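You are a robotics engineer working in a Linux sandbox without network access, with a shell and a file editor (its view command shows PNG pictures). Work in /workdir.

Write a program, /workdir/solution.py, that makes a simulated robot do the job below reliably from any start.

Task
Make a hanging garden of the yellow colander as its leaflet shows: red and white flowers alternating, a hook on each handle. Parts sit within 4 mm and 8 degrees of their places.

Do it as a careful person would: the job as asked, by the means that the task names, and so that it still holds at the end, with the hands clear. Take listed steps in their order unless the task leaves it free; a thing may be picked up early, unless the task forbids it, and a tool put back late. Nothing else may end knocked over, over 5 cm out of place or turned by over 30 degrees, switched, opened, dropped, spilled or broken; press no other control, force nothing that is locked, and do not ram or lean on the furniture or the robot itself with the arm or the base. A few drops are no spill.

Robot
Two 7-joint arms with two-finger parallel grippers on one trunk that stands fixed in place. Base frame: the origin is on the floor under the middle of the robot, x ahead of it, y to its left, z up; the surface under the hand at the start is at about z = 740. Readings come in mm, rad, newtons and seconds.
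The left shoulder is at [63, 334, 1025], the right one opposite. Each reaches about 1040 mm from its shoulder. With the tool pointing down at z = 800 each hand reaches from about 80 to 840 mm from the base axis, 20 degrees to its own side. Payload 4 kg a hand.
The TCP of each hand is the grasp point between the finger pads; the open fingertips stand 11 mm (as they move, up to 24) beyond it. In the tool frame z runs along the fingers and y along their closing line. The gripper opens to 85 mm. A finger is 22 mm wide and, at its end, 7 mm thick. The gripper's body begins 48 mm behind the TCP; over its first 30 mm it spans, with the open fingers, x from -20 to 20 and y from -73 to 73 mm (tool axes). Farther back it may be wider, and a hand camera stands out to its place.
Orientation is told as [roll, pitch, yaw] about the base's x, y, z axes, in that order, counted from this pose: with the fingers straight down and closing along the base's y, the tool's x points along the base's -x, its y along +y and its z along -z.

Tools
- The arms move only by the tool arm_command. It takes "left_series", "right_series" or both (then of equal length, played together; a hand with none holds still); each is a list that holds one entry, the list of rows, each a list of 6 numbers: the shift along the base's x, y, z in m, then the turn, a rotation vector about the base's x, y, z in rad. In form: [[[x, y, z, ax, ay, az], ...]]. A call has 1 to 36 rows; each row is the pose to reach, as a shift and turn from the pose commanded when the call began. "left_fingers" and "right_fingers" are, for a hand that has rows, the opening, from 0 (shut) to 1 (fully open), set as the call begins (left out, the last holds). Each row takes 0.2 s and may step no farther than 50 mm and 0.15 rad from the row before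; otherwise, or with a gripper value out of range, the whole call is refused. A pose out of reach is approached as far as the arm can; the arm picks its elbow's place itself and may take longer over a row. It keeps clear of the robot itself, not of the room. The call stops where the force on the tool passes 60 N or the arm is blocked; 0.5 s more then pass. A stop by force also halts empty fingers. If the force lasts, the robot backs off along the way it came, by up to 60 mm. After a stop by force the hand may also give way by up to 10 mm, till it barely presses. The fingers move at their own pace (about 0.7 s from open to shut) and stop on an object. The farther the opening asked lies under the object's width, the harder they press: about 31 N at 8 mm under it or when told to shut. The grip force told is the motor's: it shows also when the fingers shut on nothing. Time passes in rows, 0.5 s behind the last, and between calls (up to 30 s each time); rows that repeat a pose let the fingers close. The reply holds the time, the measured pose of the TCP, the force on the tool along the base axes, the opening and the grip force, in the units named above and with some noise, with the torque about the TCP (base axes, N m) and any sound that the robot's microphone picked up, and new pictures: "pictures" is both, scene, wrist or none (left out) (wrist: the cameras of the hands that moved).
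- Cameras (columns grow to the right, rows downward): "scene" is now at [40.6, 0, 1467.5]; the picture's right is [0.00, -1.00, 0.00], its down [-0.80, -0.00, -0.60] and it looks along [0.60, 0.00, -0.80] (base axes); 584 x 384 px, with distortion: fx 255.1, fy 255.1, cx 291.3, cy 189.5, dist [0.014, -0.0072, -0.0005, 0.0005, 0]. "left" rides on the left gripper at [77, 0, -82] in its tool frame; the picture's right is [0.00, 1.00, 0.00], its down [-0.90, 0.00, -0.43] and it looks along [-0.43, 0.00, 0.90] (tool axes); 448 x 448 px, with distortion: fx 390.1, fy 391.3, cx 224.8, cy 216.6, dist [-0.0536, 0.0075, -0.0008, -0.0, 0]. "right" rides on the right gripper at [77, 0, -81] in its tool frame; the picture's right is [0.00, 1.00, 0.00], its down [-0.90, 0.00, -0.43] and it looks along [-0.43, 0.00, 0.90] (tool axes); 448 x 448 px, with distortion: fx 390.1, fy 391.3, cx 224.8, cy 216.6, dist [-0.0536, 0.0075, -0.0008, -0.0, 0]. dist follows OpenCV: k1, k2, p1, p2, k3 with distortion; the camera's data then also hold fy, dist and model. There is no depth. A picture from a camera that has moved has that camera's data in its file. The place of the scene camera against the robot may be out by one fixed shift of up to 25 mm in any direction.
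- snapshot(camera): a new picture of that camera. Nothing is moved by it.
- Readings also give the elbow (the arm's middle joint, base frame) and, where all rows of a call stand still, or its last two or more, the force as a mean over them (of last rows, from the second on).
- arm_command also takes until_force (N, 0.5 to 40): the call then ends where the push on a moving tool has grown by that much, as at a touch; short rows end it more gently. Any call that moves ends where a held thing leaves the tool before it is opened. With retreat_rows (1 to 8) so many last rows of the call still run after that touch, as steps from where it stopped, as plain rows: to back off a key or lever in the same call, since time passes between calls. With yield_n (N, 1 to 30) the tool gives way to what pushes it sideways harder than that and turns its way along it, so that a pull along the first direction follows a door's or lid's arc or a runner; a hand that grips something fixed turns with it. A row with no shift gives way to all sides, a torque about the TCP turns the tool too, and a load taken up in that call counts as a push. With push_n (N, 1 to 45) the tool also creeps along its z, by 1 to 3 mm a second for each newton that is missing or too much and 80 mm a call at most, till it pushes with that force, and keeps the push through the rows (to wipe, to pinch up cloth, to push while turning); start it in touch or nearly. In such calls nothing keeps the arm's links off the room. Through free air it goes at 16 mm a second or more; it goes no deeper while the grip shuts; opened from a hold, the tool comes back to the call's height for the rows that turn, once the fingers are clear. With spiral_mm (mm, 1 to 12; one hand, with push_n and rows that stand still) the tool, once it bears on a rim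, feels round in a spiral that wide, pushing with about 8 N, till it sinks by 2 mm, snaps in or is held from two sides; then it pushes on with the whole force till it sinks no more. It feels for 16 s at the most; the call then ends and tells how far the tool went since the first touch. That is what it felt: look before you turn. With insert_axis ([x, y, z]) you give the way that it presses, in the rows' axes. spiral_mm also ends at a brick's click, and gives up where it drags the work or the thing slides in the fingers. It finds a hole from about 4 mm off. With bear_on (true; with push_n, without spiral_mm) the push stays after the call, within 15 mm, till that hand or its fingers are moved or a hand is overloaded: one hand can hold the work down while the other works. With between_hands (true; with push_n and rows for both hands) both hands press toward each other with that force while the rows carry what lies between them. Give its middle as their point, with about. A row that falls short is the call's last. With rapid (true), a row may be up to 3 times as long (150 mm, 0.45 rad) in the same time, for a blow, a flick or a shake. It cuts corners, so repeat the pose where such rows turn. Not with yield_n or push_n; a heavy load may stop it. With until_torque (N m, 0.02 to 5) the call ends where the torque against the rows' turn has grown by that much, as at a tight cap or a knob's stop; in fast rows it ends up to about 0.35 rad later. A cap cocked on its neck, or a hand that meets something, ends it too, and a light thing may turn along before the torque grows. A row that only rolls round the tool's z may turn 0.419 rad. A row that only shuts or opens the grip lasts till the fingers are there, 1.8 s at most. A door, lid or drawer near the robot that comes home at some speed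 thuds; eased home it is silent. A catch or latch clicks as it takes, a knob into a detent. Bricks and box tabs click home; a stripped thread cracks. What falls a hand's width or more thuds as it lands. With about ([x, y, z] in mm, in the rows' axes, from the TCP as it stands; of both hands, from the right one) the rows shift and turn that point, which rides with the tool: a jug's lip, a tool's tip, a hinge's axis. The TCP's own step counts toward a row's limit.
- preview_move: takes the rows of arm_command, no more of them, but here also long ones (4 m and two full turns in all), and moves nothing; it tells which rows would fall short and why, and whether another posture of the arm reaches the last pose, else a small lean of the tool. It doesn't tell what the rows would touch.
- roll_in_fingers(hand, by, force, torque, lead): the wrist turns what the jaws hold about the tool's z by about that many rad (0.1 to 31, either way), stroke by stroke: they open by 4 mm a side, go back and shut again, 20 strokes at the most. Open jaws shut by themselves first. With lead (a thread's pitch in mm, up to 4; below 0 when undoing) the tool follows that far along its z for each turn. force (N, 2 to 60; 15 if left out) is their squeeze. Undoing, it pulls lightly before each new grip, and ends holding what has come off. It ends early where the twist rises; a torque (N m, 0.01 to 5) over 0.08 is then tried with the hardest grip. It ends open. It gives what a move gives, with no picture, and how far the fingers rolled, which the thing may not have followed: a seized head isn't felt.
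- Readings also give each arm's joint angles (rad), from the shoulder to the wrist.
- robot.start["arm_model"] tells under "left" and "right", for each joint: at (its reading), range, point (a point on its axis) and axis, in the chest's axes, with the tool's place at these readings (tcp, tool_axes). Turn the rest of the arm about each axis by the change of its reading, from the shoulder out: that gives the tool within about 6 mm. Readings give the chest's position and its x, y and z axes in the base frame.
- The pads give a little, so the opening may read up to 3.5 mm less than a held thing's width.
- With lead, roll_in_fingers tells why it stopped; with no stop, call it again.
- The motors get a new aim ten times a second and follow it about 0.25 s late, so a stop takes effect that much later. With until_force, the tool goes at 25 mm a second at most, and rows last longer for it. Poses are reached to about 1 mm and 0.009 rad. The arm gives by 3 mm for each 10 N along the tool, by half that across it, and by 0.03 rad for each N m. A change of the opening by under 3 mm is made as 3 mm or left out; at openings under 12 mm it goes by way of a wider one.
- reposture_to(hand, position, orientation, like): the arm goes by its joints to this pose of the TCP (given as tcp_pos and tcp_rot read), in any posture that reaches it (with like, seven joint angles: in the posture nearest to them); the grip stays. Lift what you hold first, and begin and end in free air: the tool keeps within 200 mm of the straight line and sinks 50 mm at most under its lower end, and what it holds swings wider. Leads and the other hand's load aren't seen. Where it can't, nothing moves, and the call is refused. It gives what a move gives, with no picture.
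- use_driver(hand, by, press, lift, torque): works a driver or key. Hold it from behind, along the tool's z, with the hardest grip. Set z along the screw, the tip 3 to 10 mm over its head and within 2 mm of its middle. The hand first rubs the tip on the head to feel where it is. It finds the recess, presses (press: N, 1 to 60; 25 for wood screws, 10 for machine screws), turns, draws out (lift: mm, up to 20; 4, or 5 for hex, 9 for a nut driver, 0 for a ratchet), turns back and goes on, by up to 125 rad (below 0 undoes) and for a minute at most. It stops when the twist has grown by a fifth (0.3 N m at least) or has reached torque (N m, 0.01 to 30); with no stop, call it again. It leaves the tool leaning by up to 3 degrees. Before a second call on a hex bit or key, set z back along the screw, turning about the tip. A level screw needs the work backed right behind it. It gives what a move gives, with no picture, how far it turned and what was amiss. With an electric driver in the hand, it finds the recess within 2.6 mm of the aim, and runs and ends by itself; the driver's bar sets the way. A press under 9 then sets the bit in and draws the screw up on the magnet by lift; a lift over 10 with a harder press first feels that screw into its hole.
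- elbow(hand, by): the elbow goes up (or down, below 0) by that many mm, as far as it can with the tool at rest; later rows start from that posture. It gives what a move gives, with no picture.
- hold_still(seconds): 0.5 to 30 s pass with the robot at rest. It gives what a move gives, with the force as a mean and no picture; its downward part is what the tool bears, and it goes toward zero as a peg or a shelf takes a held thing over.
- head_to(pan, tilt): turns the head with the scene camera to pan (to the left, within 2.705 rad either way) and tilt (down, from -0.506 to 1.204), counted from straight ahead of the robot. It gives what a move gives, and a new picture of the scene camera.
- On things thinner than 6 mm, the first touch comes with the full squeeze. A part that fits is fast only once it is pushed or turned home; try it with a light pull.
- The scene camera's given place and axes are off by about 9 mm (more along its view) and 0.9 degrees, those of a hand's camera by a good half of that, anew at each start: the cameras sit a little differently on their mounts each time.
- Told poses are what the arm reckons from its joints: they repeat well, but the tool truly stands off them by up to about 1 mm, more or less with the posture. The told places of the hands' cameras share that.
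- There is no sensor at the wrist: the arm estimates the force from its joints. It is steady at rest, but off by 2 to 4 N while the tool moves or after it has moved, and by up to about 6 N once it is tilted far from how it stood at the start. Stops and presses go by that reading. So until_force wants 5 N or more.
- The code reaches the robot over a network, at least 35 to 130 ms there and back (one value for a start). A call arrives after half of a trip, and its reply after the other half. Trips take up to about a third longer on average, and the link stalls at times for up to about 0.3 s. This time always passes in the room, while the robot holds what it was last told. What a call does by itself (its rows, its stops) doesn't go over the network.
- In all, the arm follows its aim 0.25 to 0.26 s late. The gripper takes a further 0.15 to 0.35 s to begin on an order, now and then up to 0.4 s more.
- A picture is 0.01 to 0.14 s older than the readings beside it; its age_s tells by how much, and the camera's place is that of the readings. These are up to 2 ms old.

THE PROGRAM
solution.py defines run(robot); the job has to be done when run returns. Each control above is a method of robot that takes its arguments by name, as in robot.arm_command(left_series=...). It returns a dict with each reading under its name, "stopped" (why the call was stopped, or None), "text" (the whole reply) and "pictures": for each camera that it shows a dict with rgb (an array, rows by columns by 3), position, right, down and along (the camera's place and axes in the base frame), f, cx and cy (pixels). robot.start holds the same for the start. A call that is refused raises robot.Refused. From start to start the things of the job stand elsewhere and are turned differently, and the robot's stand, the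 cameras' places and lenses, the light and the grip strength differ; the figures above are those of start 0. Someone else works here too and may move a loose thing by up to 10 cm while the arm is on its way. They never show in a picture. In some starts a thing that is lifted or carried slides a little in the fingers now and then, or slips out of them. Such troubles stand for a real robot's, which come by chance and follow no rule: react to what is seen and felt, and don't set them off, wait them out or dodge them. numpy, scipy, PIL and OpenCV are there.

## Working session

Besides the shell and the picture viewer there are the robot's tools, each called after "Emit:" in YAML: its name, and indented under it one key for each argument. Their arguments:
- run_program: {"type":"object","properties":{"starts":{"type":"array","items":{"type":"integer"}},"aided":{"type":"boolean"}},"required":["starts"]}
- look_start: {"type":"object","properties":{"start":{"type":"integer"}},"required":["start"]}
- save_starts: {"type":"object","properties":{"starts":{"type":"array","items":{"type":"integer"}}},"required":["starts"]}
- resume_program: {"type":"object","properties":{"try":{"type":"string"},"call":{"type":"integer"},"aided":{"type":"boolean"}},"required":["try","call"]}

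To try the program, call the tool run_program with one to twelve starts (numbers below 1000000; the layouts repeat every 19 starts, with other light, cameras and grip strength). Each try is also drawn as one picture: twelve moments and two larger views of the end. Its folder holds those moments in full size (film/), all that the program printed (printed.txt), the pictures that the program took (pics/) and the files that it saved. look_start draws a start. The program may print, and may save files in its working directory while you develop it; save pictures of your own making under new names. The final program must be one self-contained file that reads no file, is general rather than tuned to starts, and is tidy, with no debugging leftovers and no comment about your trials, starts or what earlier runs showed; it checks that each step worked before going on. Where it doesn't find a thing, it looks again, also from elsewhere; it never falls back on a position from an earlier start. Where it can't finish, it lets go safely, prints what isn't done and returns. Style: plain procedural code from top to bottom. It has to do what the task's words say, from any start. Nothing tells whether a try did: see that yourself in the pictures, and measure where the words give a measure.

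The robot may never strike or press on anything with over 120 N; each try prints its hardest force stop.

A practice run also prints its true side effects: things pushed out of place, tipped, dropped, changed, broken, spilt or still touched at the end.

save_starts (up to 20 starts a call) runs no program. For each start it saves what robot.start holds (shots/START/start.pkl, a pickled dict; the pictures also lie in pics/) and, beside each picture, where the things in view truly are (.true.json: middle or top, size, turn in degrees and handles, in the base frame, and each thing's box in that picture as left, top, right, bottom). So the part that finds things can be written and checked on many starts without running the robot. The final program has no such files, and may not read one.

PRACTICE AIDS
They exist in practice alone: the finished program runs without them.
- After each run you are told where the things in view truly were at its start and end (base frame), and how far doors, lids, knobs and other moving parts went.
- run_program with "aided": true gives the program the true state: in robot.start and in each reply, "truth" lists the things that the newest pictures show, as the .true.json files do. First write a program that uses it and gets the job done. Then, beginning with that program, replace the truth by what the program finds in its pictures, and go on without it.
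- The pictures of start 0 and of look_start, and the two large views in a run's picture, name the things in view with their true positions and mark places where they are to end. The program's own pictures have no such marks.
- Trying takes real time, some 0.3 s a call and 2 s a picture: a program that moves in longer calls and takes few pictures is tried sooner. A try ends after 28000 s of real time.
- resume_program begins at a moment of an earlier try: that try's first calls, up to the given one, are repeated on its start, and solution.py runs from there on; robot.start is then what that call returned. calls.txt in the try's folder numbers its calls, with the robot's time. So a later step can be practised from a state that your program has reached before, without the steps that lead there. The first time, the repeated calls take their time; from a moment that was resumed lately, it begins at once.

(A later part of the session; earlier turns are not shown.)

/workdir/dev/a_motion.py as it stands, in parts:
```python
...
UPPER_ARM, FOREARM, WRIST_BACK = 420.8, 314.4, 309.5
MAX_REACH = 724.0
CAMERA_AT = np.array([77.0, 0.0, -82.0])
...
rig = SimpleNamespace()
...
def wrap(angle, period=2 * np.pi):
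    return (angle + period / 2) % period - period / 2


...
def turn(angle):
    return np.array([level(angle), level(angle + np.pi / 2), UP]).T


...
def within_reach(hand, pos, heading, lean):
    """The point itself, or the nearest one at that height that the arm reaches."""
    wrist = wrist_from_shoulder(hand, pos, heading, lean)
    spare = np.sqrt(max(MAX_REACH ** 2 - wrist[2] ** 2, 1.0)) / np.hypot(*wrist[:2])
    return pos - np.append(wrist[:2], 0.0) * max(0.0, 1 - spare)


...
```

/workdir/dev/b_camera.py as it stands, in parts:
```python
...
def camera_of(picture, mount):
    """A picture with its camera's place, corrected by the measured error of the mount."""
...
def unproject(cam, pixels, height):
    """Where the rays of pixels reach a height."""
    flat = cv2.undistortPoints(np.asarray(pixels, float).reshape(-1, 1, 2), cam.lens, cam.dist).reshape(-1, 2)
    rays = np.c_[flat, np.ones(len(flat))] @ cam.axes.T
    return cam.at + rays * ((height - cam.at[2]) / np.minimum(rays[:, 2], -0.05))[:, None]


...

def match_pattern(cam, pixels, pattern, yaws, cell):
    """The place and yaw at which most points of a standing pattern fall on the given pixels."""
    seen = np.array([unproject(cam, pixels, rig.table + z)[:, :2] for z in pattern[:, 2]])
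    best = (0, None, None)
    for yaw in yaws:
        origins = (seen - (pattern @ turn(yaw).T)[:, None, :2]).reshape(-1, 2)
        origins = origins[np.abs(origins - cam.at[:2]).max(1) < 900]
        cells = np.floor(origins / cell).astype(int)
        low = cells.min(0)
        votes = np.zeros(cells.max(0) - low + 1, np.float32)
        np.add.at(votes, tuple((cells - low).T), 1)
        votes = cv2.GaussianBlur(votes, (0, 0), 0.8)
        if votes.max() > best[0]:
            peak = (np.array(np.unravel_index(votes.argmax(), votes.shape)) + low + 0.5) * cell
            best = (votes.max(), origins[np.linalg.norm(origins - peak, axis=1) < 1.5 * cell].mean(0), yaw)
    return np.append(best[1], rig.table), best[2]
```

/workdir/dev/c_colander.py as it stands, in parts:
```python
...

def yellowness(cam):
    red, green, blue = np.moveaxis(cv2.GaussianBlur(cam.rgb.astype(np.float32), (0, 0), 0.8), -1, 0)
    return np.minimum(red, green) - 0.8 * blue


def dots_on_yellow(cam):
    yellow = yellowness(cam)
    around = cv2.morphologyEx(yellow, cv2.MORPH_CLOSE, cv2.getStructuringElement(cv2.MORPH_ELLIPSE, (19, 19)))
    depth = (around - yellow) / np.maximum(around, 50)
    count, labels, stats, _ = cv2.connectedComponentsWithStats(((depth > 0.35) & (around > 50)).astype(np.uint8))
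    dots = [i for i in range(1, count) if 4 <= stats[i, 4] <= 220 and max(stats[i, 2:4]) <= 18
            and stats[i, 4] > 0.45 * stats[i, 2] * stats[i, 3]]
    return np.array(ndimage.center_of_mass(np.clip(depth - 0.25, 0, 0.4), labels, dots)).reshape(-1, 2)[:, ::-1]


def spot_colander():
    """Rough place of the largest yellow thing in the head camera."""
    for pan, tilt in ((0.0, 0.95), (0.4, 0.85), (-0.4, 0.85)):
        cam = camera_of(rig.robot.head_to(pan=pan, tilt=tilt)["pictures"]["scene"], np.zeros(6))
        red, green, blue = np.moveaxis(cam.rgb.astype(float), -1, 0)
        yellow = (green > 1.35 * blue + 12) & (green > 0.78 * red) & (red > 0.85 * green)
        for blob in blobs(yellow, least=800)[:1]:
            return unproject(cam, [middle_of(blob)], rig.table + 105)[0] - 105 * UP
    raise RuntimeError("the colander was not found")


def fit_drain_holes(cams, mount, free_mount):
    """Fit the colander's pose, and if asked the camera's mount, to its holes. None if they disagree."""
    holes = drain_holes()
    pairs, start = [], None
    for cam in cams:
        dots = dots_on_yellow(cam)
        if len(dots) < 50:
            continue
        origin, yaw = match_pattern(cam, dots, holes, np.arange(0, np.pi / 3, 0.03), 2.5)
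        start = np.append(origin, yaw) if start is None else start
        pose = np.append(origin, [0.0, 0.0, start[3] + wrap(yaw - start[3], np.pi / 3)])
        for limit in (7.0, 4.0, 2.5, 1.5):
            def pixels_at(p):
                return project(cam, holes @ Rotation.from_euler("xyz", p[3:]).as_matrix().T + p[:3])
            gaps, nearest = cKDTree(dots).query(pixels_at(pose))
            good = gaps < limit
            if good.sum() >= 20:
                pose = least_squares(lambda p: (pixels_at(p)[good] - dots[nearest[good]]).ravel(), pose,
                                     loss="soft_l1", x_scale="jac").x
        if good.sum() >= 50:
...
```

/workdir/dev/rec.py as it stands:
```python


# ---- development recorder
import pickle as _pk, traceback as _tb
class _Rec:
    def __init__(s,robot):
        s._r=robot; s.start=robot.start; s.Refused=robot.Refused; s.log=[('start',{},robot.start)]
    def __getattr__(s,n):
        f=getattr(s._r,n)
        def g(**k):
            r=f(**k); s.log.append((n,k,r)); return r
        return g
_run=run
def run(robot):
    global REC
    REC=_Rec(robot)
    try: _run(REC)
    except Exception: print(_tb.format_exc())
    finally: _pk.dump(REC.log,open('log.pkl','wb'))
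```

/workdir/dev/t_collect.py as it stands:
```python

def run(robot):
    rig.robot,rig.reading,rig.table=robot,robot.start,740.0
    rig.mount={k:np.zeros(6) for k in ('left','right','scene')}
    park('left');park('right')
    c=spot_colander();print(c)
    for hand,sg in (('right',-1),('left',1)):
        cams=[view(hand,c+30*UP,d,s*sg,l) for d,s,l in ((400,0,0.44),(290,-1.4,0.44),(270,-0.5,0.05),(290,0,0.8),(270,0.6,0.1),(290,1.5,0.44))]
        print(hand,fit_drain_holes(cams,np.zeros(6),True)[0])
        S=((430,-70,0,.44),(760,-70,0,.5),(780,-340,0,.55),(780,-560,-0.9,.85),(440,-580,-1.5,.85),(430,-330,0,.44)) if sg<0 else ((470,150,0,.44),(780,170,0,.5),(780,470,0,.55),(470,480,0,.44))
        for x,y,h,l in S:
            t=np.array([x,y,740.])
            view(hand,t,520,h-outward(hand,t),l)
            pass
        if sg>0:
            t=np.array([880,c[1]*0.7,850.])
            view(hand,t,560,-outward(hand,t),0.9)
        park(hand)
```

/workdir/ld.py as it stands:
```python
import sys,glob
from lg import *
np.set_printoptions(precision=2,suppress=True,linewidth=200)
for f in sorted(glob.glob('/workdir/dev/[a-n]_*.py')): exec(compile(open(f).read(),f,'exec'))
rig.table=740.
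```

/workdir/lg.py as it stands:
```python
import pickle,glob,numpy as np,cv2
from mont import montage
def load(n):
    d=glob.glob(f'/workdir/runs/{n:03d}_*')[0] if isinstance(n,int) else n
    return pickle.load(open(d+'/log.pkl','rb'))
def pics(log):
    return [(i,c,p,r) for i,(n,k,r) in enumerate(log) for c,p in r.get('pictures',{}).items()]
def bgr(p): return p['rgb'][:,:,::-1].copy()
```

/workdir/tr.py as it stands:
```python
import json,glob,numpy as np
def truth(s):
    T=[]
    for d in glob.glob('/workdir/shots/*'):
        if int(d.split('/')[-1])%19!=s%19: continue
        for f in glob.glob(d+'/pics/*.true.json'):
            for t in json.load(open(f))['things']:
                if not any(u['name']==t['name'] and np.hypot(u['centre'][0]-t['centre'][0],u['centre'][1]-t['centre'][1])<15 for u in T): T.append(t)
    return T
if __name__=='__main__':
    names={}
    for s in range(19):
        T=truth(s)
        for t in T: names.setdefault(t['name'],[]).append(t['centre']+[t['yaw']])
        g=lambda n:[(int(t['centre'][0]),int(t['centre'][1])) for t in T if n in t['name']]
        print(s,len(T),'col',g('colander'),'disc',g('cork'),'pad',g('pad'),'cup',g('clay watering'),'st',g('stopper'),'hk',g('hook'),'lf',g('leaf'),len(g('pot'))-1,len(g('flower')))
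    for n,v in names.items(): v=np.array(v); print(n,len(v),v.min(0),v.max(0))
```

View /workdir/v/sv.png

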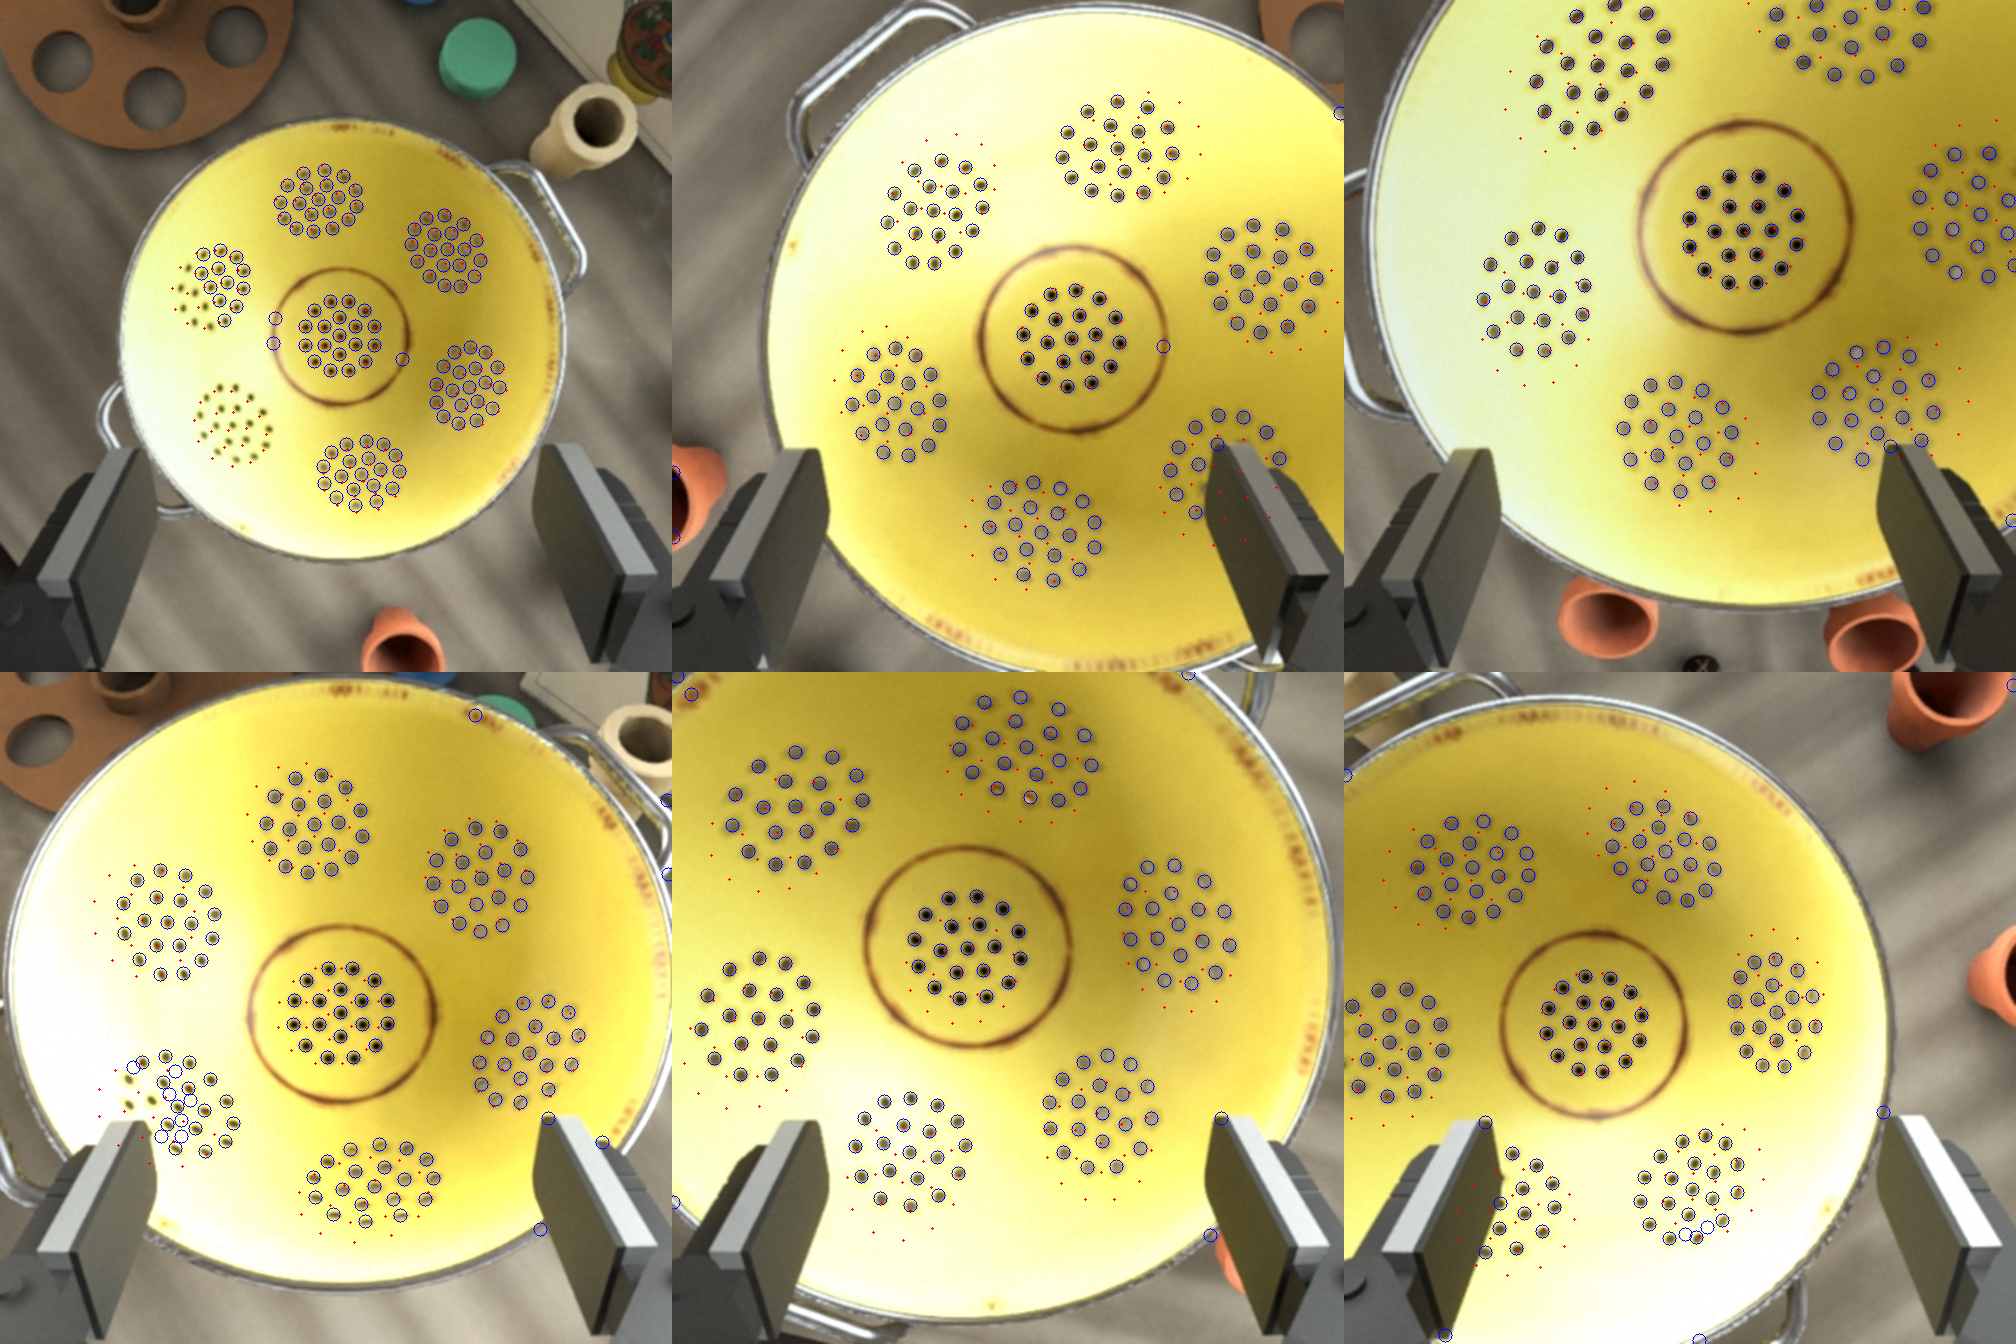

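```bash
cd /workdir/dev; python - <<'E'
s=open('b_camera.py').read()
s=s[:s.index('def match_pattern')].rstrip()+'\n'
open('b_camera.py','w').write(s)
s=open('c_colander.py').read()
a=s.index('def yellowness'); b=s.index('def spot_colander')
s=s[:a]+'''def dark_dots(cam):
    bright = cv2.GaussianBlur(cam.rgb[..., :2].astype(np.float32).mean(2), (0, 0), 0.8)
    around = cv2.morphologyEx(bright, cv2.MORPH_CLOSE, cv2.getStructuringElement(cv2.MORPH_ELLIPSE, (19, 19)))
    depth = (around - bright) / np.maximum(around, 50)
    count, labels, stats, _ = cv2.connectedComponentsWithStats(((depth > 0.18) & (around > 70)).astype(np.uint8))
    dots = [i for i in range(1, count) if 4 <= stats[i, 4] <= 220 and max(stats[i, 2:4]) <= 18
            and stats[i, 4] > 0.45 * stats[i, 2] * stats[i, 3]]
    return np.array(ndimage.center_of_mass(np.clip(depth - 0.12, 0, 0.25), labels, dots)).reshape(-1, 2)[:, ::-1]


def vote_for_colander(cam, dots, holes):
    """The place and yaw at which most drain holes fall on dark dots."""
    best, cell = (0, None), 2.5
    for foot in rig.table + np.arange(-24, 25, 8):
        seen = np.array([unproject(cam, dots, foot + z)[:, :2] for z in holes[:, 2]])
        for yaw in np.arange(0, np.pi / 3, 0.03):
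            origins = (seen - (holes @ turn(yaw).T)[:, None, :2]).reshape(-1, 2)
            corner = np.median(seen[0], axis=0) - 40 * cell
            cells = np.clip((origins - corner) // cell, -4, 83).astype(int) + 4
            votes = np.bincount(cells @ [88, 1], minlength=88 * 88).reshape(88, 88)[1:-1, 1:-1]
            votes = cv2.GaussianBlur(votes.astype(np.float32), (0, 0), 0.8)
            if votes.max() > best[0]:
                peak = corner + (np.array(np.unravel_index(votes.argmax(), votes.shape)) - 2.5) * cell
                best = (votes.max(), np.array([*peak, foot, 0.0, 0.0, yaw]))
    return best[1]


'''+s[b:]
s=s.replace('dots_on_yellow','dark_dots')
s=s.replace('''        origin, yaw = match_pattern(cam, dots, holes, np.arange(0, np.pi / 3, 0.03), 2.5)
        start = np.append(origin, yaw) if start is None else start
        pose = np.append(origin, [0.0, 0.0, start[3] + wrap(yaw - start[3], np.pi / 3)])
''','''        pose = vote_for_colander(cam, dots, holes)
        start = pose[[0, 1, 2, 5]] if start is None else start
        pose[5] = start[3] + wrap(pose[5] - start[3], np.pi / 3)
''')
open('c_colander.py','w').write(s)
E
cd ..; cat > /tmp/t.py <<'E'
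from ld import *
from tr import truth
import time
for d in ['runs/012_start111']+sorted(glob.glob('runs/011_*')):
    log=load(d); T=truth(int(d.split('start')[1]))[0]
    for h in ('right','left'):
        cams=[camera_of(p,np.zeros(6)) for i,c,p,r in pics(log)[4:] if c==h][:6]
        if len(cams)<6: continue
        t=time.time(); f=fit_drain_holes(cams,np.zeros(6),True)
        print(d,h,None if f is None else (f[0]-[*T['centre'][:2],740],round(np.degrees(wrap(f[1]-np.radians(T['yaw']+0),np.pi/3)),1),f[2],round(f[3],2),f[4]),round(time.time()-t,1))
E
python - < /tmp/t.py
```

```text
runs/012_start111 right (array([ 0.05,  1.69, -0.46]), np.float64(0.0), array([ -2.09,  -4.23, -14.24,   0.  ,   0.  ,   0.01]), np.float64(0.3), [132, 123, 118, 132, 127, 120]) 1.4
runs/011_start100 right (array([0.91, 0.65, 0.05]), np.float64(1.3), array([-3.12,  0.2 ,  1.64, -0.  ,  0.01, -0.01]), np.float64(0.45), [133, 130, 121, 129, 127, 125]) 1.4
runs/011_start100 left (array([-0.6 ,  0.18, -1.05]), np.float64(0.4), array([ 4.21, -8.54, -2.01,  0.  ,  0.01, -0.  ]), np.float64(0.25), [133, 133, 128, 124, 123, 130]) 1.4
runs/011_start101 right (array([ 1.15, -0.37,  0.67]), np.float64(-0.2), array([ 2.55,  8.09, -5.2 , -0.  , -0.  ,  0.  ]), np.float64(0.35), [133, 131, 123, 126, 124, 127]) 1.3
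runs/011_start101 left (array([-0.23, -0.8 , -1.04]), np.float64(-0.0), array([ 3.65, -2.32,  6.31,  0.  , -0.  , -0.01]), np.float64(0.25), [133, 130, 119, 128, 127, 126]) 1.3
runs/011_start102 right (array([-0.05,  0.17,  0.08]), np.float64(0.4), array([ 2.5 , -4.31,  4.37, -0.  , -0.  ,  0.  ]), np.float64(0.28), [132, 133, 129, 130, 131, 133]) 1.3
runs/011_start103 right (array([ 0.11, -0.04,  0.15]), np.float64(-0.4), array([-1.96, -0.05, -0.92, -0.  , -0.  , -0.  ]), np.float64(0.21), [133, 133, 132, 132, 132, 133]) 1.3
runs/011_start103 left (array([ 0.53, -0.43, -1.7 ]), np.float64(-0.6), array([-4.2 , -0.44, -3.18, -0.01,  0.01,  0.  ]), np.float64(0.25), [133, 133, 130, 133, 131, 133]) 1.3
runs/011_start104 right (array([1.12, 0.9 , 1.26]), np.float64(-0.3), array([-0.31, -3.9 ,  6.92, -0.01,  0.  ,  0.01]), np.float64(0.55), [133, 130, 125, 133, 126, 129]) 1.3
runs/011_start104 left (array([ 0.12, -0.38, -1.76]), np.float64(-0.7), array([-5.06,  1.85,  2.96, -0.01,  0.  ,  0.02]), np.float64(0.28), [133, 132, 125, 131, 124, 124]) 1.3
runs/011_start95 right (array([-0.96, -2.15, -0.31]), np.float64(-0.4), array([-1.05, -0.54,  1.78, -0.01, -0.  ,  0.01]), np.float64(0.41), [133, 133, 131, 129, 125, 133]) 1.3
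runs/011_start95 left (array([-1.06, -0.8 , -0.84]), np.float64(0.8), array([ 2.69,  5.63,  0.75, -0.01, -0.  , -0.01]), np.float64(0.25), [133, 132, 127, 130, 126, 130]) 1.3
runs/011_start96 right (array([-0.43, -0.53, -0.69]), np.float64(-0.4), array([ 0.3 ,  0.41,  0.61, -0.  ,  0.01,  0.01]), np.float64(0.25), [133, 133, 128, 122, 120, 131]) 1.3
runs/011_start97 right (array([ 0.78,  0.69, -0.05]), np.float64(-0.0), array([ 4.78, -1.09,  1.84,  0.01, -0.01,  0.  ]), np.float64(0.3), [133, 121, 129, 127, 118, 125]) 1.3
runs/011_start97 left (array([ 0.51, -0.15, -1.25]), np.float64(1.0), array([-1.21, -7.34,  1.86,  0.  ,  0.  , -0.  ]), np.float64(0.32), [133, 133, 116, 119, 125, 121]) 1.3
runs/011_start98 right (array([-0.04, -0.31, -0.02]), np.float64(-0.6), array([ 1.96,  0.16, -8.73, -0.01,  0.01,  0.02]), np.float64(0.27), [133, 133, 131, 131, 130, 133]) 1.4
runs/011_start98 left (array([-0.52,  0.2 , -1.53]), np.float64(-0.4), array([ 2.42, -1.58, -1.95, -0.  ,  0.01,  0.  ]), np.float64(0.29), [133, 133, 131, 132, 130, 133]) 1.4
runs/011_start99 right (array([0.42, 0.06, 0.89]), np.float64(0.6), array([ 1.88, -2.85, -0.51,  0.  ,  0.  , -0.01]), np.float64(0.24), [133, 131, 125, 132, 122, 128]) 1.3
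runs/011_start99 left (array([ 0.23,  0.21, -1.36]), np.float64(0.4), array([ 0.6 , -5.02, -2.66,  0.  ,  0.01, -0.01]), np.float64(0.23), [133, 131, 124, 131, 123, 128]) 1.3
```

```bash
cd /workdir/dev; python - <<'E'
s=open('a_motion.py').read()
s=s.replace("MAX_REACH = 724.0","MIN_REACH, MAX_REACH = 280.0, 724.0")
s=s.replace('''    spare = np.sqrt(max(MAX_REACH ** 2 - wrist[2] ** 2, 1.0)) / np.hypot(*wrist[:2])
    return pos - np.append(wrist[:2], 0.0) * max(0.0, 1 - spare)
''','''    limits = np.sqrt(np.maximum(np.array([MIN_REACH, MAX_REACH]) ** 2 - wrist[2] ** 2, 1.0))
    return pos + np.append(wrist[:2], 0.0) * (np.clip(1.0, *limits / np.hypot(*wrist[:2])) - 1)
''')
open('a_motion.py','w').write(s)
E
python - <<'E'
s=open('t_collect.py').read()
s=s.replace("print(hand,fit_drain_holes(cams,np.zeros(6),True)[0])","print(hand,fit_drain_holes(cams,np.zeros(6),True) is not None)")
open('t_collect.py','w').write(s)
E
cat a_motion.py b_camera.py c_colander.py t_collect.py rec.py > ../solution.py; cd ..; python - <<'E'
from ld import *
for d in ['runs/011_start95','runs/011_start100','runs/011_start104']:
    log=load(d)
    for h in ('right','left'):
        out=[]
        for i,c,p,r in pics(log)[4:]:
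            if c!=h: continue
            im=p['rgb'].astype(float)[:290].reshape(-1,3)+6
            uv=np.log(im[:,[0,2]]/im[:,[1]]); m=(np.abs(uv).max(1)<0.3)&(im.max(1)<230)
            out.append('%.2f,%.2f(%d)'%(*np.median(uv[m],0),np.median(im[m,1])))
        print(d,h,' '.join(out))
E
```

```text
runs/011_start95 right 0.08,-0.09(118) 0.08,-0.10(117) 0.09,-0.10(110) 0.06,-0.07(126) 0.09,-0.09(127) 0.08,-0.09(113) 0.09,-0.09(105) 0.08,-0.08(127) 0.08,-0.09(103) 0.07,-0.09(119) 0.05,-0.06(132) 0.09,-0.09(123)
runs/011_start95 left 0.13,-0.11(123) 0.13,-0.10(110) 0.13,-0.11(124) 0.11,-0.09(142) 0.13,-0.11(124) 0.13,-0.11(121) 0.14,-0.13(98) 0.13,-0.11(109) 0.13,-0.14(72) 0.13,-0.13(86) 0.09,-0.09(149)
runs/011_start100 right 0.08,-0.13(137) 0.07,-0.13(119) 0.07,-0.13(120) 0.07,-0.10(129) 0.07,-0.14(129) 0.07,-0.13(127) 0.08,-0.13(130) 0.06,-0.11(131) 0.07,-0.13(95) 0.05,-0.12(117) 0.05,-0.10(150) 0.07,-0.11(123)
runs/011_start100 left 0.06,-0.08(119) 0.06,-0.07(123) 0.06,-0.09(120) 0.05,-0.06(115) 0.06,-0.08(114) 0.06,-0.08(121) 0.06,-0.08(109) 0.05,-0.07(111) 0.06,-0.09(94) 0.06,-0.08(94) 0.02,-0.05(159)
runs/011_start104 right 0.09,-0.14(97) 0.08,-0.14(89) 0.09,-0.16(96) 0.08,-0.12(83) 0.08,-0.15(101) 0.08,-0.14(94) 0.09,-0.14(89) 0.08,-0.12(86) 0.08,-0.13(85) 0.08,-0.12(88) 0.07,-0.12(103) 0.08,-0.13(82)
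runs/011_start104 left 0.16,-0.15(83) 0.16,-0.14(75) 0.15,-0.15(83) 0.16,-0.16(82) 0.15,-0.16(87) 0.16,-0.15(78) 0.16,-0.15(72) 0.16,-0.14(65) 0.17,-0.13(62) 0.18,-0.14(54) 0.13,-0.11(114)
```

Emit:
run_program:
  starts: [105,106,107,108,109,110,130,112,113,134]

```text
start 105: the program ran to its end; ended at 130 s after 57 calls; force stops 0; side effects: none; picture: runs/013_start105/film.png
truly, at the start (base frame, mm): yellow colander middle [525.0, -61.0, 805.0], turned -180.0 degrees; blue cup stopper middle [462.0, 189.0, 756.0], turned -86.0 degrees; cork pot disc middle [811.0, 294.0, 751.0], turned 81.0 degrees; clay watering cup middle [558.0, 404.0, 780.0], turned -52.0 degrees; round drain pad middle [729.0, 50.0, 750.0], turned -70.0 degrees; white flower plug middle [665.0, -608.0, 788.0], turned 140.0 degrees; red flower plug middle [481.0, -244.0, 788.0], turned 99.0 degrees; little clay pot middle [516.0, -629.0, 767.0], turned 93.0 degrees; white flower plug middle [331.0, -315.0, 788.0], turned 147.0 degrees; little clay pot middle [591.0, -236.0, 767.0], turned -113.0 degrees; red flower plug middle [631.0, -400.0, 788.0], turned -105.0 degrees; little clay pot middle [461.0, -510.0, 767.0], turned 141.0 degrees; large steel hook middle [734.0, -283.0, 770.0], turned -103.0 degrees; little clay pot middle [545.0, -374.0, 767.0], turned 66.0 degrees; red flower plug middle [758.0, -542.0, 788.0], turned -103.0 degrees; little clay pot middle [754.0, -626.0, 767.0], turned 1.0 degrees
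truly, at the end (base frame, mm): yellow colander middle [525.0, -61.0, 805.0], turned -180.0 degrees; blue cup stopper middle [462.0, 189.0, 756.0], turned -86.0 degrees; cork pot disc middle [811.0, 294.0, 751.0], turned 81.0 degrees; clay watering cup middle [558.0, 404.0, 780.0], turned -52.0 degrees; round drain pad middle [729.0, 50.0, 750.0], turned -70.0 degrees; white flower plug middle [665.0, -608.0, 788.0], turned 140.0 degrees; red flower plug middle [481.0, -244.0, 788.0], turned 99.0 degrees; little clay pot middle [516.0, -629.0, 767.0], turned 93.0 degrees; white flower plug middle [331.0, -315.0, 788.0], turned 147.0 degrees; little clay pot middle [591.0, -236.0, 767.0], turned -113.0 degrees; red flower plug middle [631.0, -400.0, 788.0], turned -105.0 degrees; little clay pot middle [461.0, -510.0, 767.0], turned 141.0 degrees; little clay pot middle [545.0, -374.0, 767.0], turned 66.0 degrees; red flower plug middle [758.0, -542.0, 788.0], turned -103.0 degrees; little clay pot middle [754.0, -626.0, 767.0], turned 1.0 degrees; little clay pot middle [619.0, -517.0, 767.0], turned -87.0 degrees
[549.54138639 -66.98635038 740.        ]
right True
left True

start 106: the program ran to its end; ended at 128 s after 57 calls; force stops 0; side effects: none; picture: runs/013_start106/film.png
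truly, at the start (base frame, mm): yellow colander middle [474.0, 114.0, 805.0], turned 175.0 degrees; blue cup stopper middle [759.0, 601.0, 756.0], turned 86.0 degrees; cork pot disc middle [479.0, 401.0, 751.0], turned -12.0 degrees; clay watering cup middle [761.0, 430.0, 780.0], turned -130.0 degrees; round drain pad middle [689.0, 318.0, 750.0], turned 138.0 degrees; white flower plug middle [837.0, -352.0, 788.0], turned 145.0 degrees; red flower plug middle [480.0, -493.0, 788.0], turned -23.0 degrees; little clay pot middle [428.0, -321.0, 767.0], turned 98.0 degrees; white flower plug middle [723.0, -294.0, 788.0], turned 68.0 degrees; little clay pot middle [544.0, -97.0, 767.0], turned -67.0 degrees; red flower plug middle [588.0, -449.0, 788.0], turned -2.0 degrees; little clay pot middle [374.0, -73.0, 767.0], turned -28.0 degrees; large steel hook middle [696.0, -123.0, 770.0], turned -82.0 degrees; little clay pot middle [566.0, -354.0, 767.0], turned 106.0 degrees; red flower plug middle [533.0, -255.0, 788.0], turned -66.0 degrees; little clay pot middle [811.0, -246.0, 767.0], turned -128.0 degrees
truly, at the end (base frame, mm): yellow colander middle [474.0, 114.0, 805.0], turned 175.0 degrees; blue cup stopper middle [759.0, 601.0, 756.0], turned 86.0 degrees; cork pot disc middle [479.0, 401.0, 751.0], turned -12.0 degrees; clay watering cup middle [761.0, 430.0, 780.0], turned -130.0 degrees; round drain pad middle [689.0, 318.0, 750.0], turned 138.0 degrees; white flower plug middle [837.0, -352.0, 788.0], turned 145.0 degrees; red flower plug middle [480.0, -493.0, 788.0], turned -23.0 degrees; little clay pot middle [428.0, -321.0, 767.0], turned 98.0 degrees; white flower plug middle [723.0, -294.0, 788.0], turned 68.0 degrees; little clay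 pot middle [544.0, -97.0, 767.0], turned -67.0 degrees; red flower plug middle [588.0, -449.0, 788.0], turned -2.0 degrees; little clay pot middle [374.0, -73.0, 767.0], turned -28.0 degrees; little clay pot middle [566.0, -354.0, 767.0], turned 106.0 degrees; red flower plug middle [533.0, -255.0, 788.0], turned -66.0 degrees; little clay pot middle [811.0, -246.0, 767.0], turned -128.0 degrees; little clay pot middle [680.0, 40.0, 767.0], turned 165.0 degrees
[467.91709328 123.83125099 740.        ]
right True
left True

start 107: the program ran to its end; ended at 126 s after 57 calls; force stops 0; side effects: none; picture: runs/013_start107/film.png
truly, at the start (base frame, mm): yellow colander middle [544.0, -33.0, 805.0], turned -90.0 degrees; blue cup stopper middle [754.0, 174.0, 756.0], turned 9.0 degrees; cork pot disc middle [432.0, 281.0, 751.0], turned 174.0 degrees; clay watering cup middle [735.0, 409.0, 780.0], turned 178.0 degrees; round drain pad middle [753.0, 290.0, 750.0], turned -14.0 degrees; white flower plug middle [889.0, -385.0, 788.0], turned 39.0 degrees; red flower plug middle [393.0, -401.0, 788.0], turned -24.0 degrees; little clay pot middle [370.0, -549.0, 767.0], turned -58.0 degrees; white flower plug middle [482.0, -504.0, 788.0], turned 152.0 degrees; little clay pot middle [669.0, -483.0, 767.0], turned 143.0 degrees; red flower plug middle [718.0, -186.0, 788.0], turned 77.0 degrees; little clay pot middle [455.0, -294.0, 767.0], turned -134.0 degrees; large steel hook middle [759.0, -408.0, 770.0], turned -92.0 degrees; little clay pot middle [651.0, -302.0, 767.0], turned -91.0 degrees; red flower plug middle [680.0, -619.0, 788.0], turned 52.0 degrees; little clay pot middle [486.0, -613.0, 767.0], turned 175.0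 degrees
truly, at the end (base frame, mm): yellow colander middle [544.0, -33.0, 805.0], turned -90.0 degrees; blue cup stopper middle [754.0, 174.0, 756.0], turned 9.0 degrees; cork pot disc middle [432.0, 281.0, 751.0], turned 174.0 degrees; clay watering cup middle [735.0, 409.0, 780.0], turned 178.0 degrees; round drain pad middle [753.0, 290.0, 750.0], turned -14.0 degrees; white flower plug middle [889.0, -385.0, 788.0], turned 39.0 degrees; red flower plug middle [393.0, -401.0, 788.0], turned -24.0 degrees; little clay pot middle [370.0, -549.0, 767.0], turned -58.0 degrees; white flower plug middle [482.0, -504.0, 788.0], turned 152.0 degrees; little clay pot middle [669.0, -483.0, 767.0], turned 143.0 degrees; red flower plug middle [718.0, -186.0, 788.0], turned 77.0 degrees; little clay pot middle [455.0, -294.0, 767.0], turned -134.0 degrees; large steel hook middle [759.0, -408.0, 770.0], turned -92.0 degrees; little clay pot middle [651.0, -302.0, 767.0], turned -91.0 degrees; red flower plug middle [680.0, -619.0, 788.0], turned 52.0 degrees; little clay pot middle [486.0, -613.0, 767.0], turned 175.0 degrees
[580.59241594 -35.13269237 740.        ]
right True
left True

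start 108: the program ran to its end; ended at 125 s after 57 calls; force stops 0; side effects: none; picture: runs/013_start108/film.png
truly, at the start (base frame, mm): yellow colander middle [588.0, -21.0, 805.0], turned -77.0 degrees; blue cup stopper middle [842.0, 270.0, 756.0], turned -118.0 degrees; cork pot disc middle [557.0, 298.0, 751.0], turned 89.0 degrees; clay watering cup middle [743.0, 300.0, 780.0], turned -100.0 degrees; round drain pad middle [784.0, 441.0, 750.0], turned -36.0 degrees; white flower plug middle [783.0, -515.0, 788.0], turned -173.0 degrees; red flower plug middle [847.0, -341.0, 788.0], turned 18.0 degrees; little clay pot middle [522.0, -541.0, 767.0], turned 171.0 degrees; white flower plug middle [416.0, -454.0, 788.0], turned 146.0 degrees; little clay pot middle [560.0, -292.0, 767.0], turned -91.0 degrees; red flower plug middle [521.0, -411.0, 788.0], turned -25.0 degrees; little clay pot middle [395.0, -338.0, 767.0], turned -99.0 degrees; large steel hook middle [762.0, -318.0, 770.0], turned -90.0 degrees; little clay pot middle [703.0, -234.0, 767.0], turned 174.0 degrees; red flower plug middle [630.0, -372.0, 788.0], turned -88.0 degrees; little clay pot middle [601.0, -527.0, 767.0], turned -90.0 degrees
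truly, at the end (base frame, mm): yellow colander middle [588.0, -21.0, 805.0], turned -77.0 degrees; blue cup stopper middle [842.0, 270.0, 756.0], turned -118.0 degrees; cork pot disc middle [557.0, 298.0, 751.0], turned 89.0 degrees; clay watering cup middle [743.0, 300.0, 780.0], turned -100.0 degrees; round drain pad middle [784.0, 441.0, 750.0], turned -36.0 degrees; white flower plug middle [783.0, -515.0, 788.0], turned -173.0 degrees; red flower plug middle [847.0, -341.0, 788.0], turned 18.0 degrees; little clay pot middle [522.0, -541.0, 767.0], turned 171.0 degrees; white flower plug middle [416.0, -454.0, 788.0], turned 146.0 degrees; little clay pot middle [560.0, -292.0, 767.0], turned -91.0 degrees; red flower plug middle [521.0, -411.0, 788.0], turned -25.0 degrees; little clay pot middle [395.0, -338.0, 767.0], turned -99.0 degrees; large steel hook middle [762.0, -318.0, 770.0], turned -90.0 degrees; little clay pot middle [703.0, -234.0, 767.0], turned 174.0 degrees; red flower plug middle [630.0, -372.0, 788.0], turned -88.0 degrees; little clay pot middle [601.0, -527.0, 767.0], turned -90.0 degrees
[593.673395   -32.15523341 740.        ]
right True
left True

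start 109: the program ran to its end; ended at 125 s after 57 calls; force stops 0; side effects: none; picture: runs/013_start109/film.png
truly, at the start (base frame, mm): yellow colander middle [547.0, 20.0, 805.0], turned 157.0 degrees; blue cup stopper middle [746.0, 312.0, 756.0], turned 39.0 degrees; cork pot disc middle [450.0, 348.0, 751.0], turned 105.0 degrees; clay watering cup middle [717.0, 398.0, 780.0], turned 44.0 degrees; round drain pad middle [920.0, 374.0, 750.0], turned -57.0 degrees; white flower plug middle [585.0, -509.0, 788.0], turned -178.0 degrees; red flower plug middle [502.0, -313.0, 788.0], turned -80.0 degrees; little clay pot middle [397.0, -322.0, 767.0], turned 147.0 degrees; white flower plug middle [636.0, -297.0, 788.0], turned -141.0 degrees; little clay pot middle [830.0, -477.0, 767.0], turned -12.0 degrees; red flower plug middle [924.0, -330.0, 788.0], turned -39.0 degrees; little clay pot middle [493.0, -197.0, 767.0], turned -102.0 degrees; large steel hook middle [768.0, -281.0, 770.0], turned -96.0 degrees; little clay pot middle [684.0, -214.0, 767.0], turned -88.0 degrees; red flower plug middle [494.0, -462.0, 788.0], turned 28.0 degrees; little clay pot middle [383.0, -428.0, 767.0], turned -97.0 degrees
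truly, at the end (base frame, mm): yellow colander middle [547.0, 20.0, 805.0], turned 157.0 degrees; blue cup stopper middle [746.0, 312.0, 756.0], turned 39.0 degrees; cork pot disc middle [450.0, 348.0, 751.0], turned 105.0 degrees; clay watering cup middle [717.0, 398.0, 780.0], turned 44.0 degrees; round drain pad middle [920.0, 374.0, 750.0], turned -57.0 degrees; white flower plug middle [585.0, -509.0, 788.0], turned -178.0 degrees; red flower plug middle [502.0, -313.0, 788.0], turned -80.0 degrees; little clay pot middle [397.0, -322.0, 767.0], turned 147.0 degrees; white flower plug middle [636.0, -297.0, 788.0], turned -141.0 degrees; little clay pot middle [830.0, -477.0, 767.0], turned -12.0 degrees; red flower plug middle [924.0, -330.0, 788.0], turned -39.0 degrees; little clay pot middle [493.0, -197.0, 767.0], turned -102.0 degrees; large steel hook middle [768.0, -281.0, 770.0], turned -96.0 degrees; little clay pot middle [684.0, -214.0, 767.0], turned -88.0 degrees; red flower plug middle [494.0, -462.0, 788.0], turned 28.0 degrees; little clay pot middle [383.0, -428.0, 767.0], turned -97.0 degrees
[567.73250427  14.03397526 740.        ]
right True
left True

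start 110: the program ran to its end; ended at 127 s after 57 calls; force stops 0; side effects: none; picture: runs/013_start110/film.png
truly, at the start (base frame, mm): yellow colander middle [528.0, -10.0, 805.0], turned -178.0 degrees; blue cup stopper middle [647.0, 284.0, 756.0], turned -152.0 degrees; cork pot disc middle [432.0, 315.0, 751.0], turned 65.0 degrees; clay watering cup middle [740.0, 301.0, 780.0], turned -18.0 degrees; round drain pad middle [771.0, 441.0, 750.0], turned 166.0 degrees; white flower plug middle [849.0, -383.0, 788.0], turned -64.0 degrees; red flower plug middle [391.0, -256.0, 788.0], turned -177.0 degrees; little clay pot middle [546.0, -338.0, 767.0], turned -111.0 degrees; white flower plug middle [306.0, -242.0, 788.0], turned -157.0 degrees; little clay pot middle [552.0, -192.0, 767.0], turned -67.0 degrees; red flower plug middle [601.0, -520.0, 788.0], turned -28.0 degrees; little clay pot middle [631.0, -384.0, 767.0], turned -1.0 degrees; large steel hook middle [783.0, -319.0, 770.0], turned -93.0 degrees; little clay pot middle [542.0, -422.0, 767.0], turned 86.0 degrees; red flower plug middle [650.0, -248.0, 788.0], turned -145.0 degrees; little clay pot middle [313.0, -440.0, 767.0], turned -116.0 degrees
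truly, at the end (base frame, mm): yellow colander middle [528.0, -10.0, 805.0], turned -178.0 degrees; blue cup stopper middle [647.0, 284.0, 756.0], turned -152.0 degrees; cork pot disc middle [432.0, 315.0, 751.0], turned 65.0 degrees; clay watering cup middle [740.0, 301.0, 780.0], turned -18.0 degrees; round drain pad middle [771.0, 441.0, 750.0], turned 166.0 degrees; white flower plug middle [849.0, -383.0, 788.0], turned -64.0 degrees; red flower plug middle [391.0, -256.0, 788.0], turned -177.0 degrees; little clay pot middle [546.0, -338.0, 767.0], turned -111.0 degrees; white flower plug middle [306.0, -242.0, 788.0], turned -157.0 degrees; little clay pot middle [552.0, -192.0, 767.0], turned -67.0 degrees; red flower plug middle [601.0, -520.0, 788.0], turned -28.0 degrees; little clay pot middle [631.0, -384.0, 767.0], turned -1.0 degrees; large steel hook middle [783.0, -319.0, 770.0], turned -93.0 degrees; little clay pot middle [542.0, -422.0, 767.0], turned 86.0 degrees; red flower plug middle [650.0, -248.0, 788.0], turned -145.0 degrees; little clay pot middle [313.0, -440.0, 767.0], turned -116.0 degrees
[543.52418471 -25.57323141 740.        ]
right True
left True

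start 130: the program ran to its end; ended at 128 s after 57 calls; force stops 0; side effects: none; picture: runs/013_start130/film.png
truly, at the start (base frame, mm): yellow colander middle [506.0, 252.0, 805.0], turned -8.0 degrees; blue cup stopper middle [720.0, 427.0, 756.0], turned -107.0 degrees; cork pot disc middle [546.0, 545.0, 751.0], turned 89.0 degrees; clay watering cup middle [717.0, 258.0, 780.0], turned 64.0 degrees; round drain pad middle [714.0, 351.0, 750.0], turned 95.0 degrees; white flower plug middle [639.0, -340.0, 788.0], turned 14.0 degrees; red flower plug middle [582.0, -96.0, 788.0], turned 0.0 degrees; little clay pot middle [511.0, -177.0, 767.0], turned -139.0 degrees; white flower plug middle [744.0, -388.0, 788.0], turned -175.0 degrees; little clay pot middle [550.0, 6.0, 767.0], turned -78.0 degrees; red flower plug middle [736.0, -193.0, 788.0], turned 103.0 degrees; little clay pot middle [709.0, -51.0, 767.0], turned -110.0 degrees; large steel hook middle [831.0, -120.0, 770.0], turned -66.0 degrees; little clay pot middle [619.0, -171.0, 767.0], turned 169.0 degrees; red flower plug middle [440.0, -62.0, 788.0], turned -140.0 degrees; little clay pot middle [700.0, 33.0, 767.0], turned 80.0 degrees
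truly, at the end (base frame, mm): yellow colander middle [506.0, 252.0, 805.0], turned -8.0 degrees; blue cup stopper middle [720.0, 427.0, 756.0], turned -107.0 degrees; cork pot disc middle [546.0, 545.0, 751.0], turned 89.0 degrees; clay watering cup middle [717.0, 258.0, 780.0], turned 64.0 degrees; round drain pad middle [714.0, 351.0, 750.0], turned 95.0 degrees; white flower plug middle [639.0, -340.0, 788.0], turned 14.0 degrees; red flower plug middle [582.0, -96.0, 788.0], turned 0.0 degrees; little clay pot middle [511.0, -177.0, 767.0], turned -139.0 degrees; white flower plug middle [744.0, -388.0, 788.0], turned -175.0 degrees; little clay pot middle [550.0, 6.0, 767.0], turned -78.0 degrees; red flower plug middle [736.0, -193.0, 788.0], turned 103.0 degrees; little clay pot middle [709.0, -51.0, 767.0], turned -110.0 degrees; large steel hook middle [831.0, -120.0, 770.0], turned -66.0 degrees; little clay pot middle [619.0, -171.0, 767.0], turned 169.0 degrees; red flower plug middle [440.0, -62.0, 788.0], turned -140.0 degrees; little clay pot middle [700.0, 33.0, 767.0], turned 80.0 degrees
[537.94554576 271.04334276 740.        ]
right True
left True

start 112: the program ran to its end; ended at 129 s after 57 calls; force stops 0; side effects: none; picture: runs/013_start112/film.png
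truly, at the start (base frame, mm): yellow colander middle [439.0, -29.0, 805.0], turned 178.0 degrees; blue cup stopper middle [697.0, 15.0, 756.0], turned -13.0 degrees; cork pot disc middle [514.0, 319.0, 751.0], turned 124.0 degrees; clay watering cup middle [815.0, 321.0, 780.0], turned 21.0 degrees; round drain pad middle [824.0, 414.0, 750.0], turned 39.0 degrees; white flower plug middle [833.0, -498.0, 788.0], turned 7.0 degrees; red flower plug middle [402.0, -467.0, 788.0], turned -116.0 degrees; little clay pot middle [551.0, -230.0, 767.0], turned -66.0 degrees; white flower plug middle [479.0, -538.0, 788.0], turned 170.0 degrees; little clay pot middle [561.0, -421.0, 767.0], turned -22.0 degrees; red flower plug middle [646.0, -445.0, 788.0], turned -155.0 degrees; little clay pot middle [451.0, -223.0, 767.0], turned -2.0 degrees; large steel hook middle [763.0, -307.0, 770.0], turned -101.0 degrees; little clay pot middle [888.0, -335.0, 767.0], turned -33.0 degrees; red flower plug middle [432.0, -363.0, 788.0], turned -68.0 degrees; little clay pot middle [644.0, -84.0, 767.0], turned -72.0 degrees
truly, at the end (base frame, mm): yellow colander middle [439.0, -29.0, 805.0], turned 178.0 degrees; blue cup stopper middle [697.0, 15.0, 756.0], turned -13.0 degrees; cork pot disc middle [514.0, 319.0, 751.0], turned 124.0 degrees; clay watering cup middle [815.0, 321.0, 780.0], turned 21.0 degrees; round drain pad middle [824.0, 414.0, 750.0], turned 39.0 degrees; white flower plug middle [833.0, -498.0, 788.0], turned 7.0 degrees; red flower plug middle [402.0, -467.0, 788.0], turned -116.0 degrees; little clay pot middle [551.0, -230.0, 767.0], turned -66.0 degrees; white flower plug middle [479.0, -538.0, 788.0], turned 170.0 degrees; little clay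 pot middle [561.0, -421.0, 767.0], turned -22.0 degrees; red flower plug middle [646.0, -445.0, 788.0], turned -155.0 degrees; little clay pot middle [451.0, -223.0, 767.0], turned -2.0 degrees; large steel hook middle [763.0, -307.0, 770.0], turned -101.0 degrees; little clay pot middle [888.0, -335.0, 767.0], turned -33.0 degrees; red flower plug middle [432.0, -363.0, 788.0], turned -68.0 degrees; little clay pot middle [644.0, -84.0, 767.0], turned -72.0 degrees
[449.90258712 -25.84384817 740.        ]
right True
left True

start 113: the program ran to its end; ended at 128 s after 57 calls; force stops 0; side effects: none; picture: runs/013_start113/film.png
truly, at the start (base frame, mm): yellow colander middle [625.0, -26.0, 805.0], turned -174.0 degrees; blue cup stopper middle [733.0, 375.0, 756.0], turned 166.0 degrees; cork pot disc middle [487.0, 265.0, 751.0], turned 77.0 degrees; clay watering cup middle [749.0, 156.0, 780.0], turned -90.0 degrees; round drain pad middle [821.0, 301.0, 750.0], turned 97.0 degrees; white flower plug middle [702.0, -532.0, 788.0], turned -118.0 degrees; red flower plug middle [856.0, -491.0, 788.0], turned 120.0 degrees; little clay pot middle [435.0, -353.0, 767.0], turned -30.0 degrees; white flower plug middle [359.0, -445.0, 788.0], turned 12.0 degrees; little clay pot middle [630.0, -306.0, 767.0], turned -84.0 degrees; red flower plug middle [591.0, -542.0, 788.0], turned 141.0 degrees; little clay pot middle [639.0, -445.0, 767.0], turned -173.0 degrees; large steel hook middle [744.0, -274.0, 770.0], turned -85.0 degrees; little clay pot middle [658.0, -212.0, 767.0], turned -96.0 degrees; red flower plug middle [859.0, -392.0, 788.0], turned 117.0 degrees; little clay pot middle [408.0, -236.0, 767.0], turned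 44.0 degrees
truly, at the end (base frame, mm): yellow colander middle [625.0, -26.0, 805.0], turned -174.0 degrees; blue cup stopper middle [733.0, 375.0, 756.0], turned 166.0 degrees; cork pot disc middle [487.0, 265.0, 751.0], turned 77.0 degrees; clay watering cup middle [749.0, 156.0, 780.0], turned -90.0 degrees; round drain pad middle [821.0, 301.0, 750.0], turned 97.0 degrees; white flower plug middle [702.0, -532.0, 788.0], turned -118.0 degrees; red flower plug middle [856.0, -491.0, 788.0], turned 120.0 degrees; little clay pot middle [435.0, -353.0, 767.0], turned -30.0 degrees; white flower plug middle [359.0, -445.0, 788.0], turned 12.0 degrees; little clay pot middle [630.0, -306.0, 767.0], turned -84.0 degrees; red flower plug middle [591.0, -542.0, 788.0], turned 141.0 degrees; little clay pot middle [639.0, -445.0, 767.0], turned -173.0 degrees; large steel hook middle [744.0, -274.0, 770.0], turned -85.0 degrees; little clay pot middle [658.0, -212.0, 767.0], turned -96.0 degrees; red flower plug middle [859.0, -392.0, 788.0], turned 117.0 degrees; little clay pot middle [408.0, -236.0, 767.0], turned 44.0 degrees
[633.96515433 -37.41694636 740.        ]
right True
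left True

start 134: the program ran to its end; ended at 131 s after 57 calls; force stops 0; side effects: none; picture: runs/013_start134/film.png
truly, at the start (base frame, mm): yellow colander middle [546.0, 30.0, 805.0], turned -81.0 degrees; cork pot disc middle [528.0, 359.0, 751.0], turned 104.0 degrees; clay watering cup middle [800.0, 347.0, 780.0], turned 60.0 degrees; round drain pad middle [890.0, 322.0, 750.0], turned -141.0 degrees; white flower plug middle [855.0, -310.0, 788.0], turned -58.0 degrees; red flower plug middle [431.0, -418.0, 788.0], turned -167.0 degrees; little clay pot middle [524.0, -198.0, 767.0], turned -85.0 degrees; white flower plug middle [450.0, -294.0, 788.0], turned -71.0 degrees; little clay pot middle [665.0, -516.0, 767.0], turned -43.0 degrees; red flower plug middle [576.0, -558.0, 788.0], turned -39.0 degrees; little clay pot middle [532.0, -311.0, 767.0], turned -78.0 degrees; large steel hook middle [756.0, -294.0, 770.0], turned -92.0 degrees; little clay pot middle [716.0, -184.0, 767.0], turned 51.0 degrees; red flower plug middle [628.0, -204.0, 788.0], turned 127.0 degrees; little clay pot middle [644.0, -293.0, 767.0], turned -97.0 degrees; little clay pot middle [403.0, -202.0, 767.0], turned 1.0 degrees
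truly, at the end (base frame, mm): yellow colander middle [546.0, 30.0, 805.0], turned -81.0 degrees; blue cup stopper middle [748.0, 36.0, 756.0], turned -25.0 degrees; cork pot disc middle [528.0, 359.0, 751.0], turned 104.0 degrees; clay watering cup middle [800.0, 347.0, 780.0], turned 60.0 degrees; round drain pad middle [890.0, 322.0, 750.0], turned -141.0 degrees; white flower plug middle [855.0, -310.0, 788.0], turned -58.0 degrees; red flower plug middle [431.0, -418.0, 788.0], turned -167.0 degrees; little clay pot middle [524.0, -198.0, 767.0], turned -85.0 degrees; white flower plug middle [450.0, -294.0, 788.0], turned -71.0 degrees; little clay pot middle [665.0, -516.0, 767.0], turned -43.0 degrees; red flower plug middle [576.0, -558.0, 788.0], turned -39.0 degrees; little clay pot middle [532.0, -311.0, 767.0], turned -78.0 degrees; large steel hook middle [756.0, -294.0, 770.0], turned -92.0 degrees; little clay pot middle [716.0, -184.0, 767.0], turned 51.0 degrees; red flower plug middle [628.0, -204.0, 788.0], turned 127.0 degrees; little clay pot middle [644.0, -293.0, 767.0], turned -97.0 degrees
[553.80286217  31.84386155 740.        ]
right True
left True
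```

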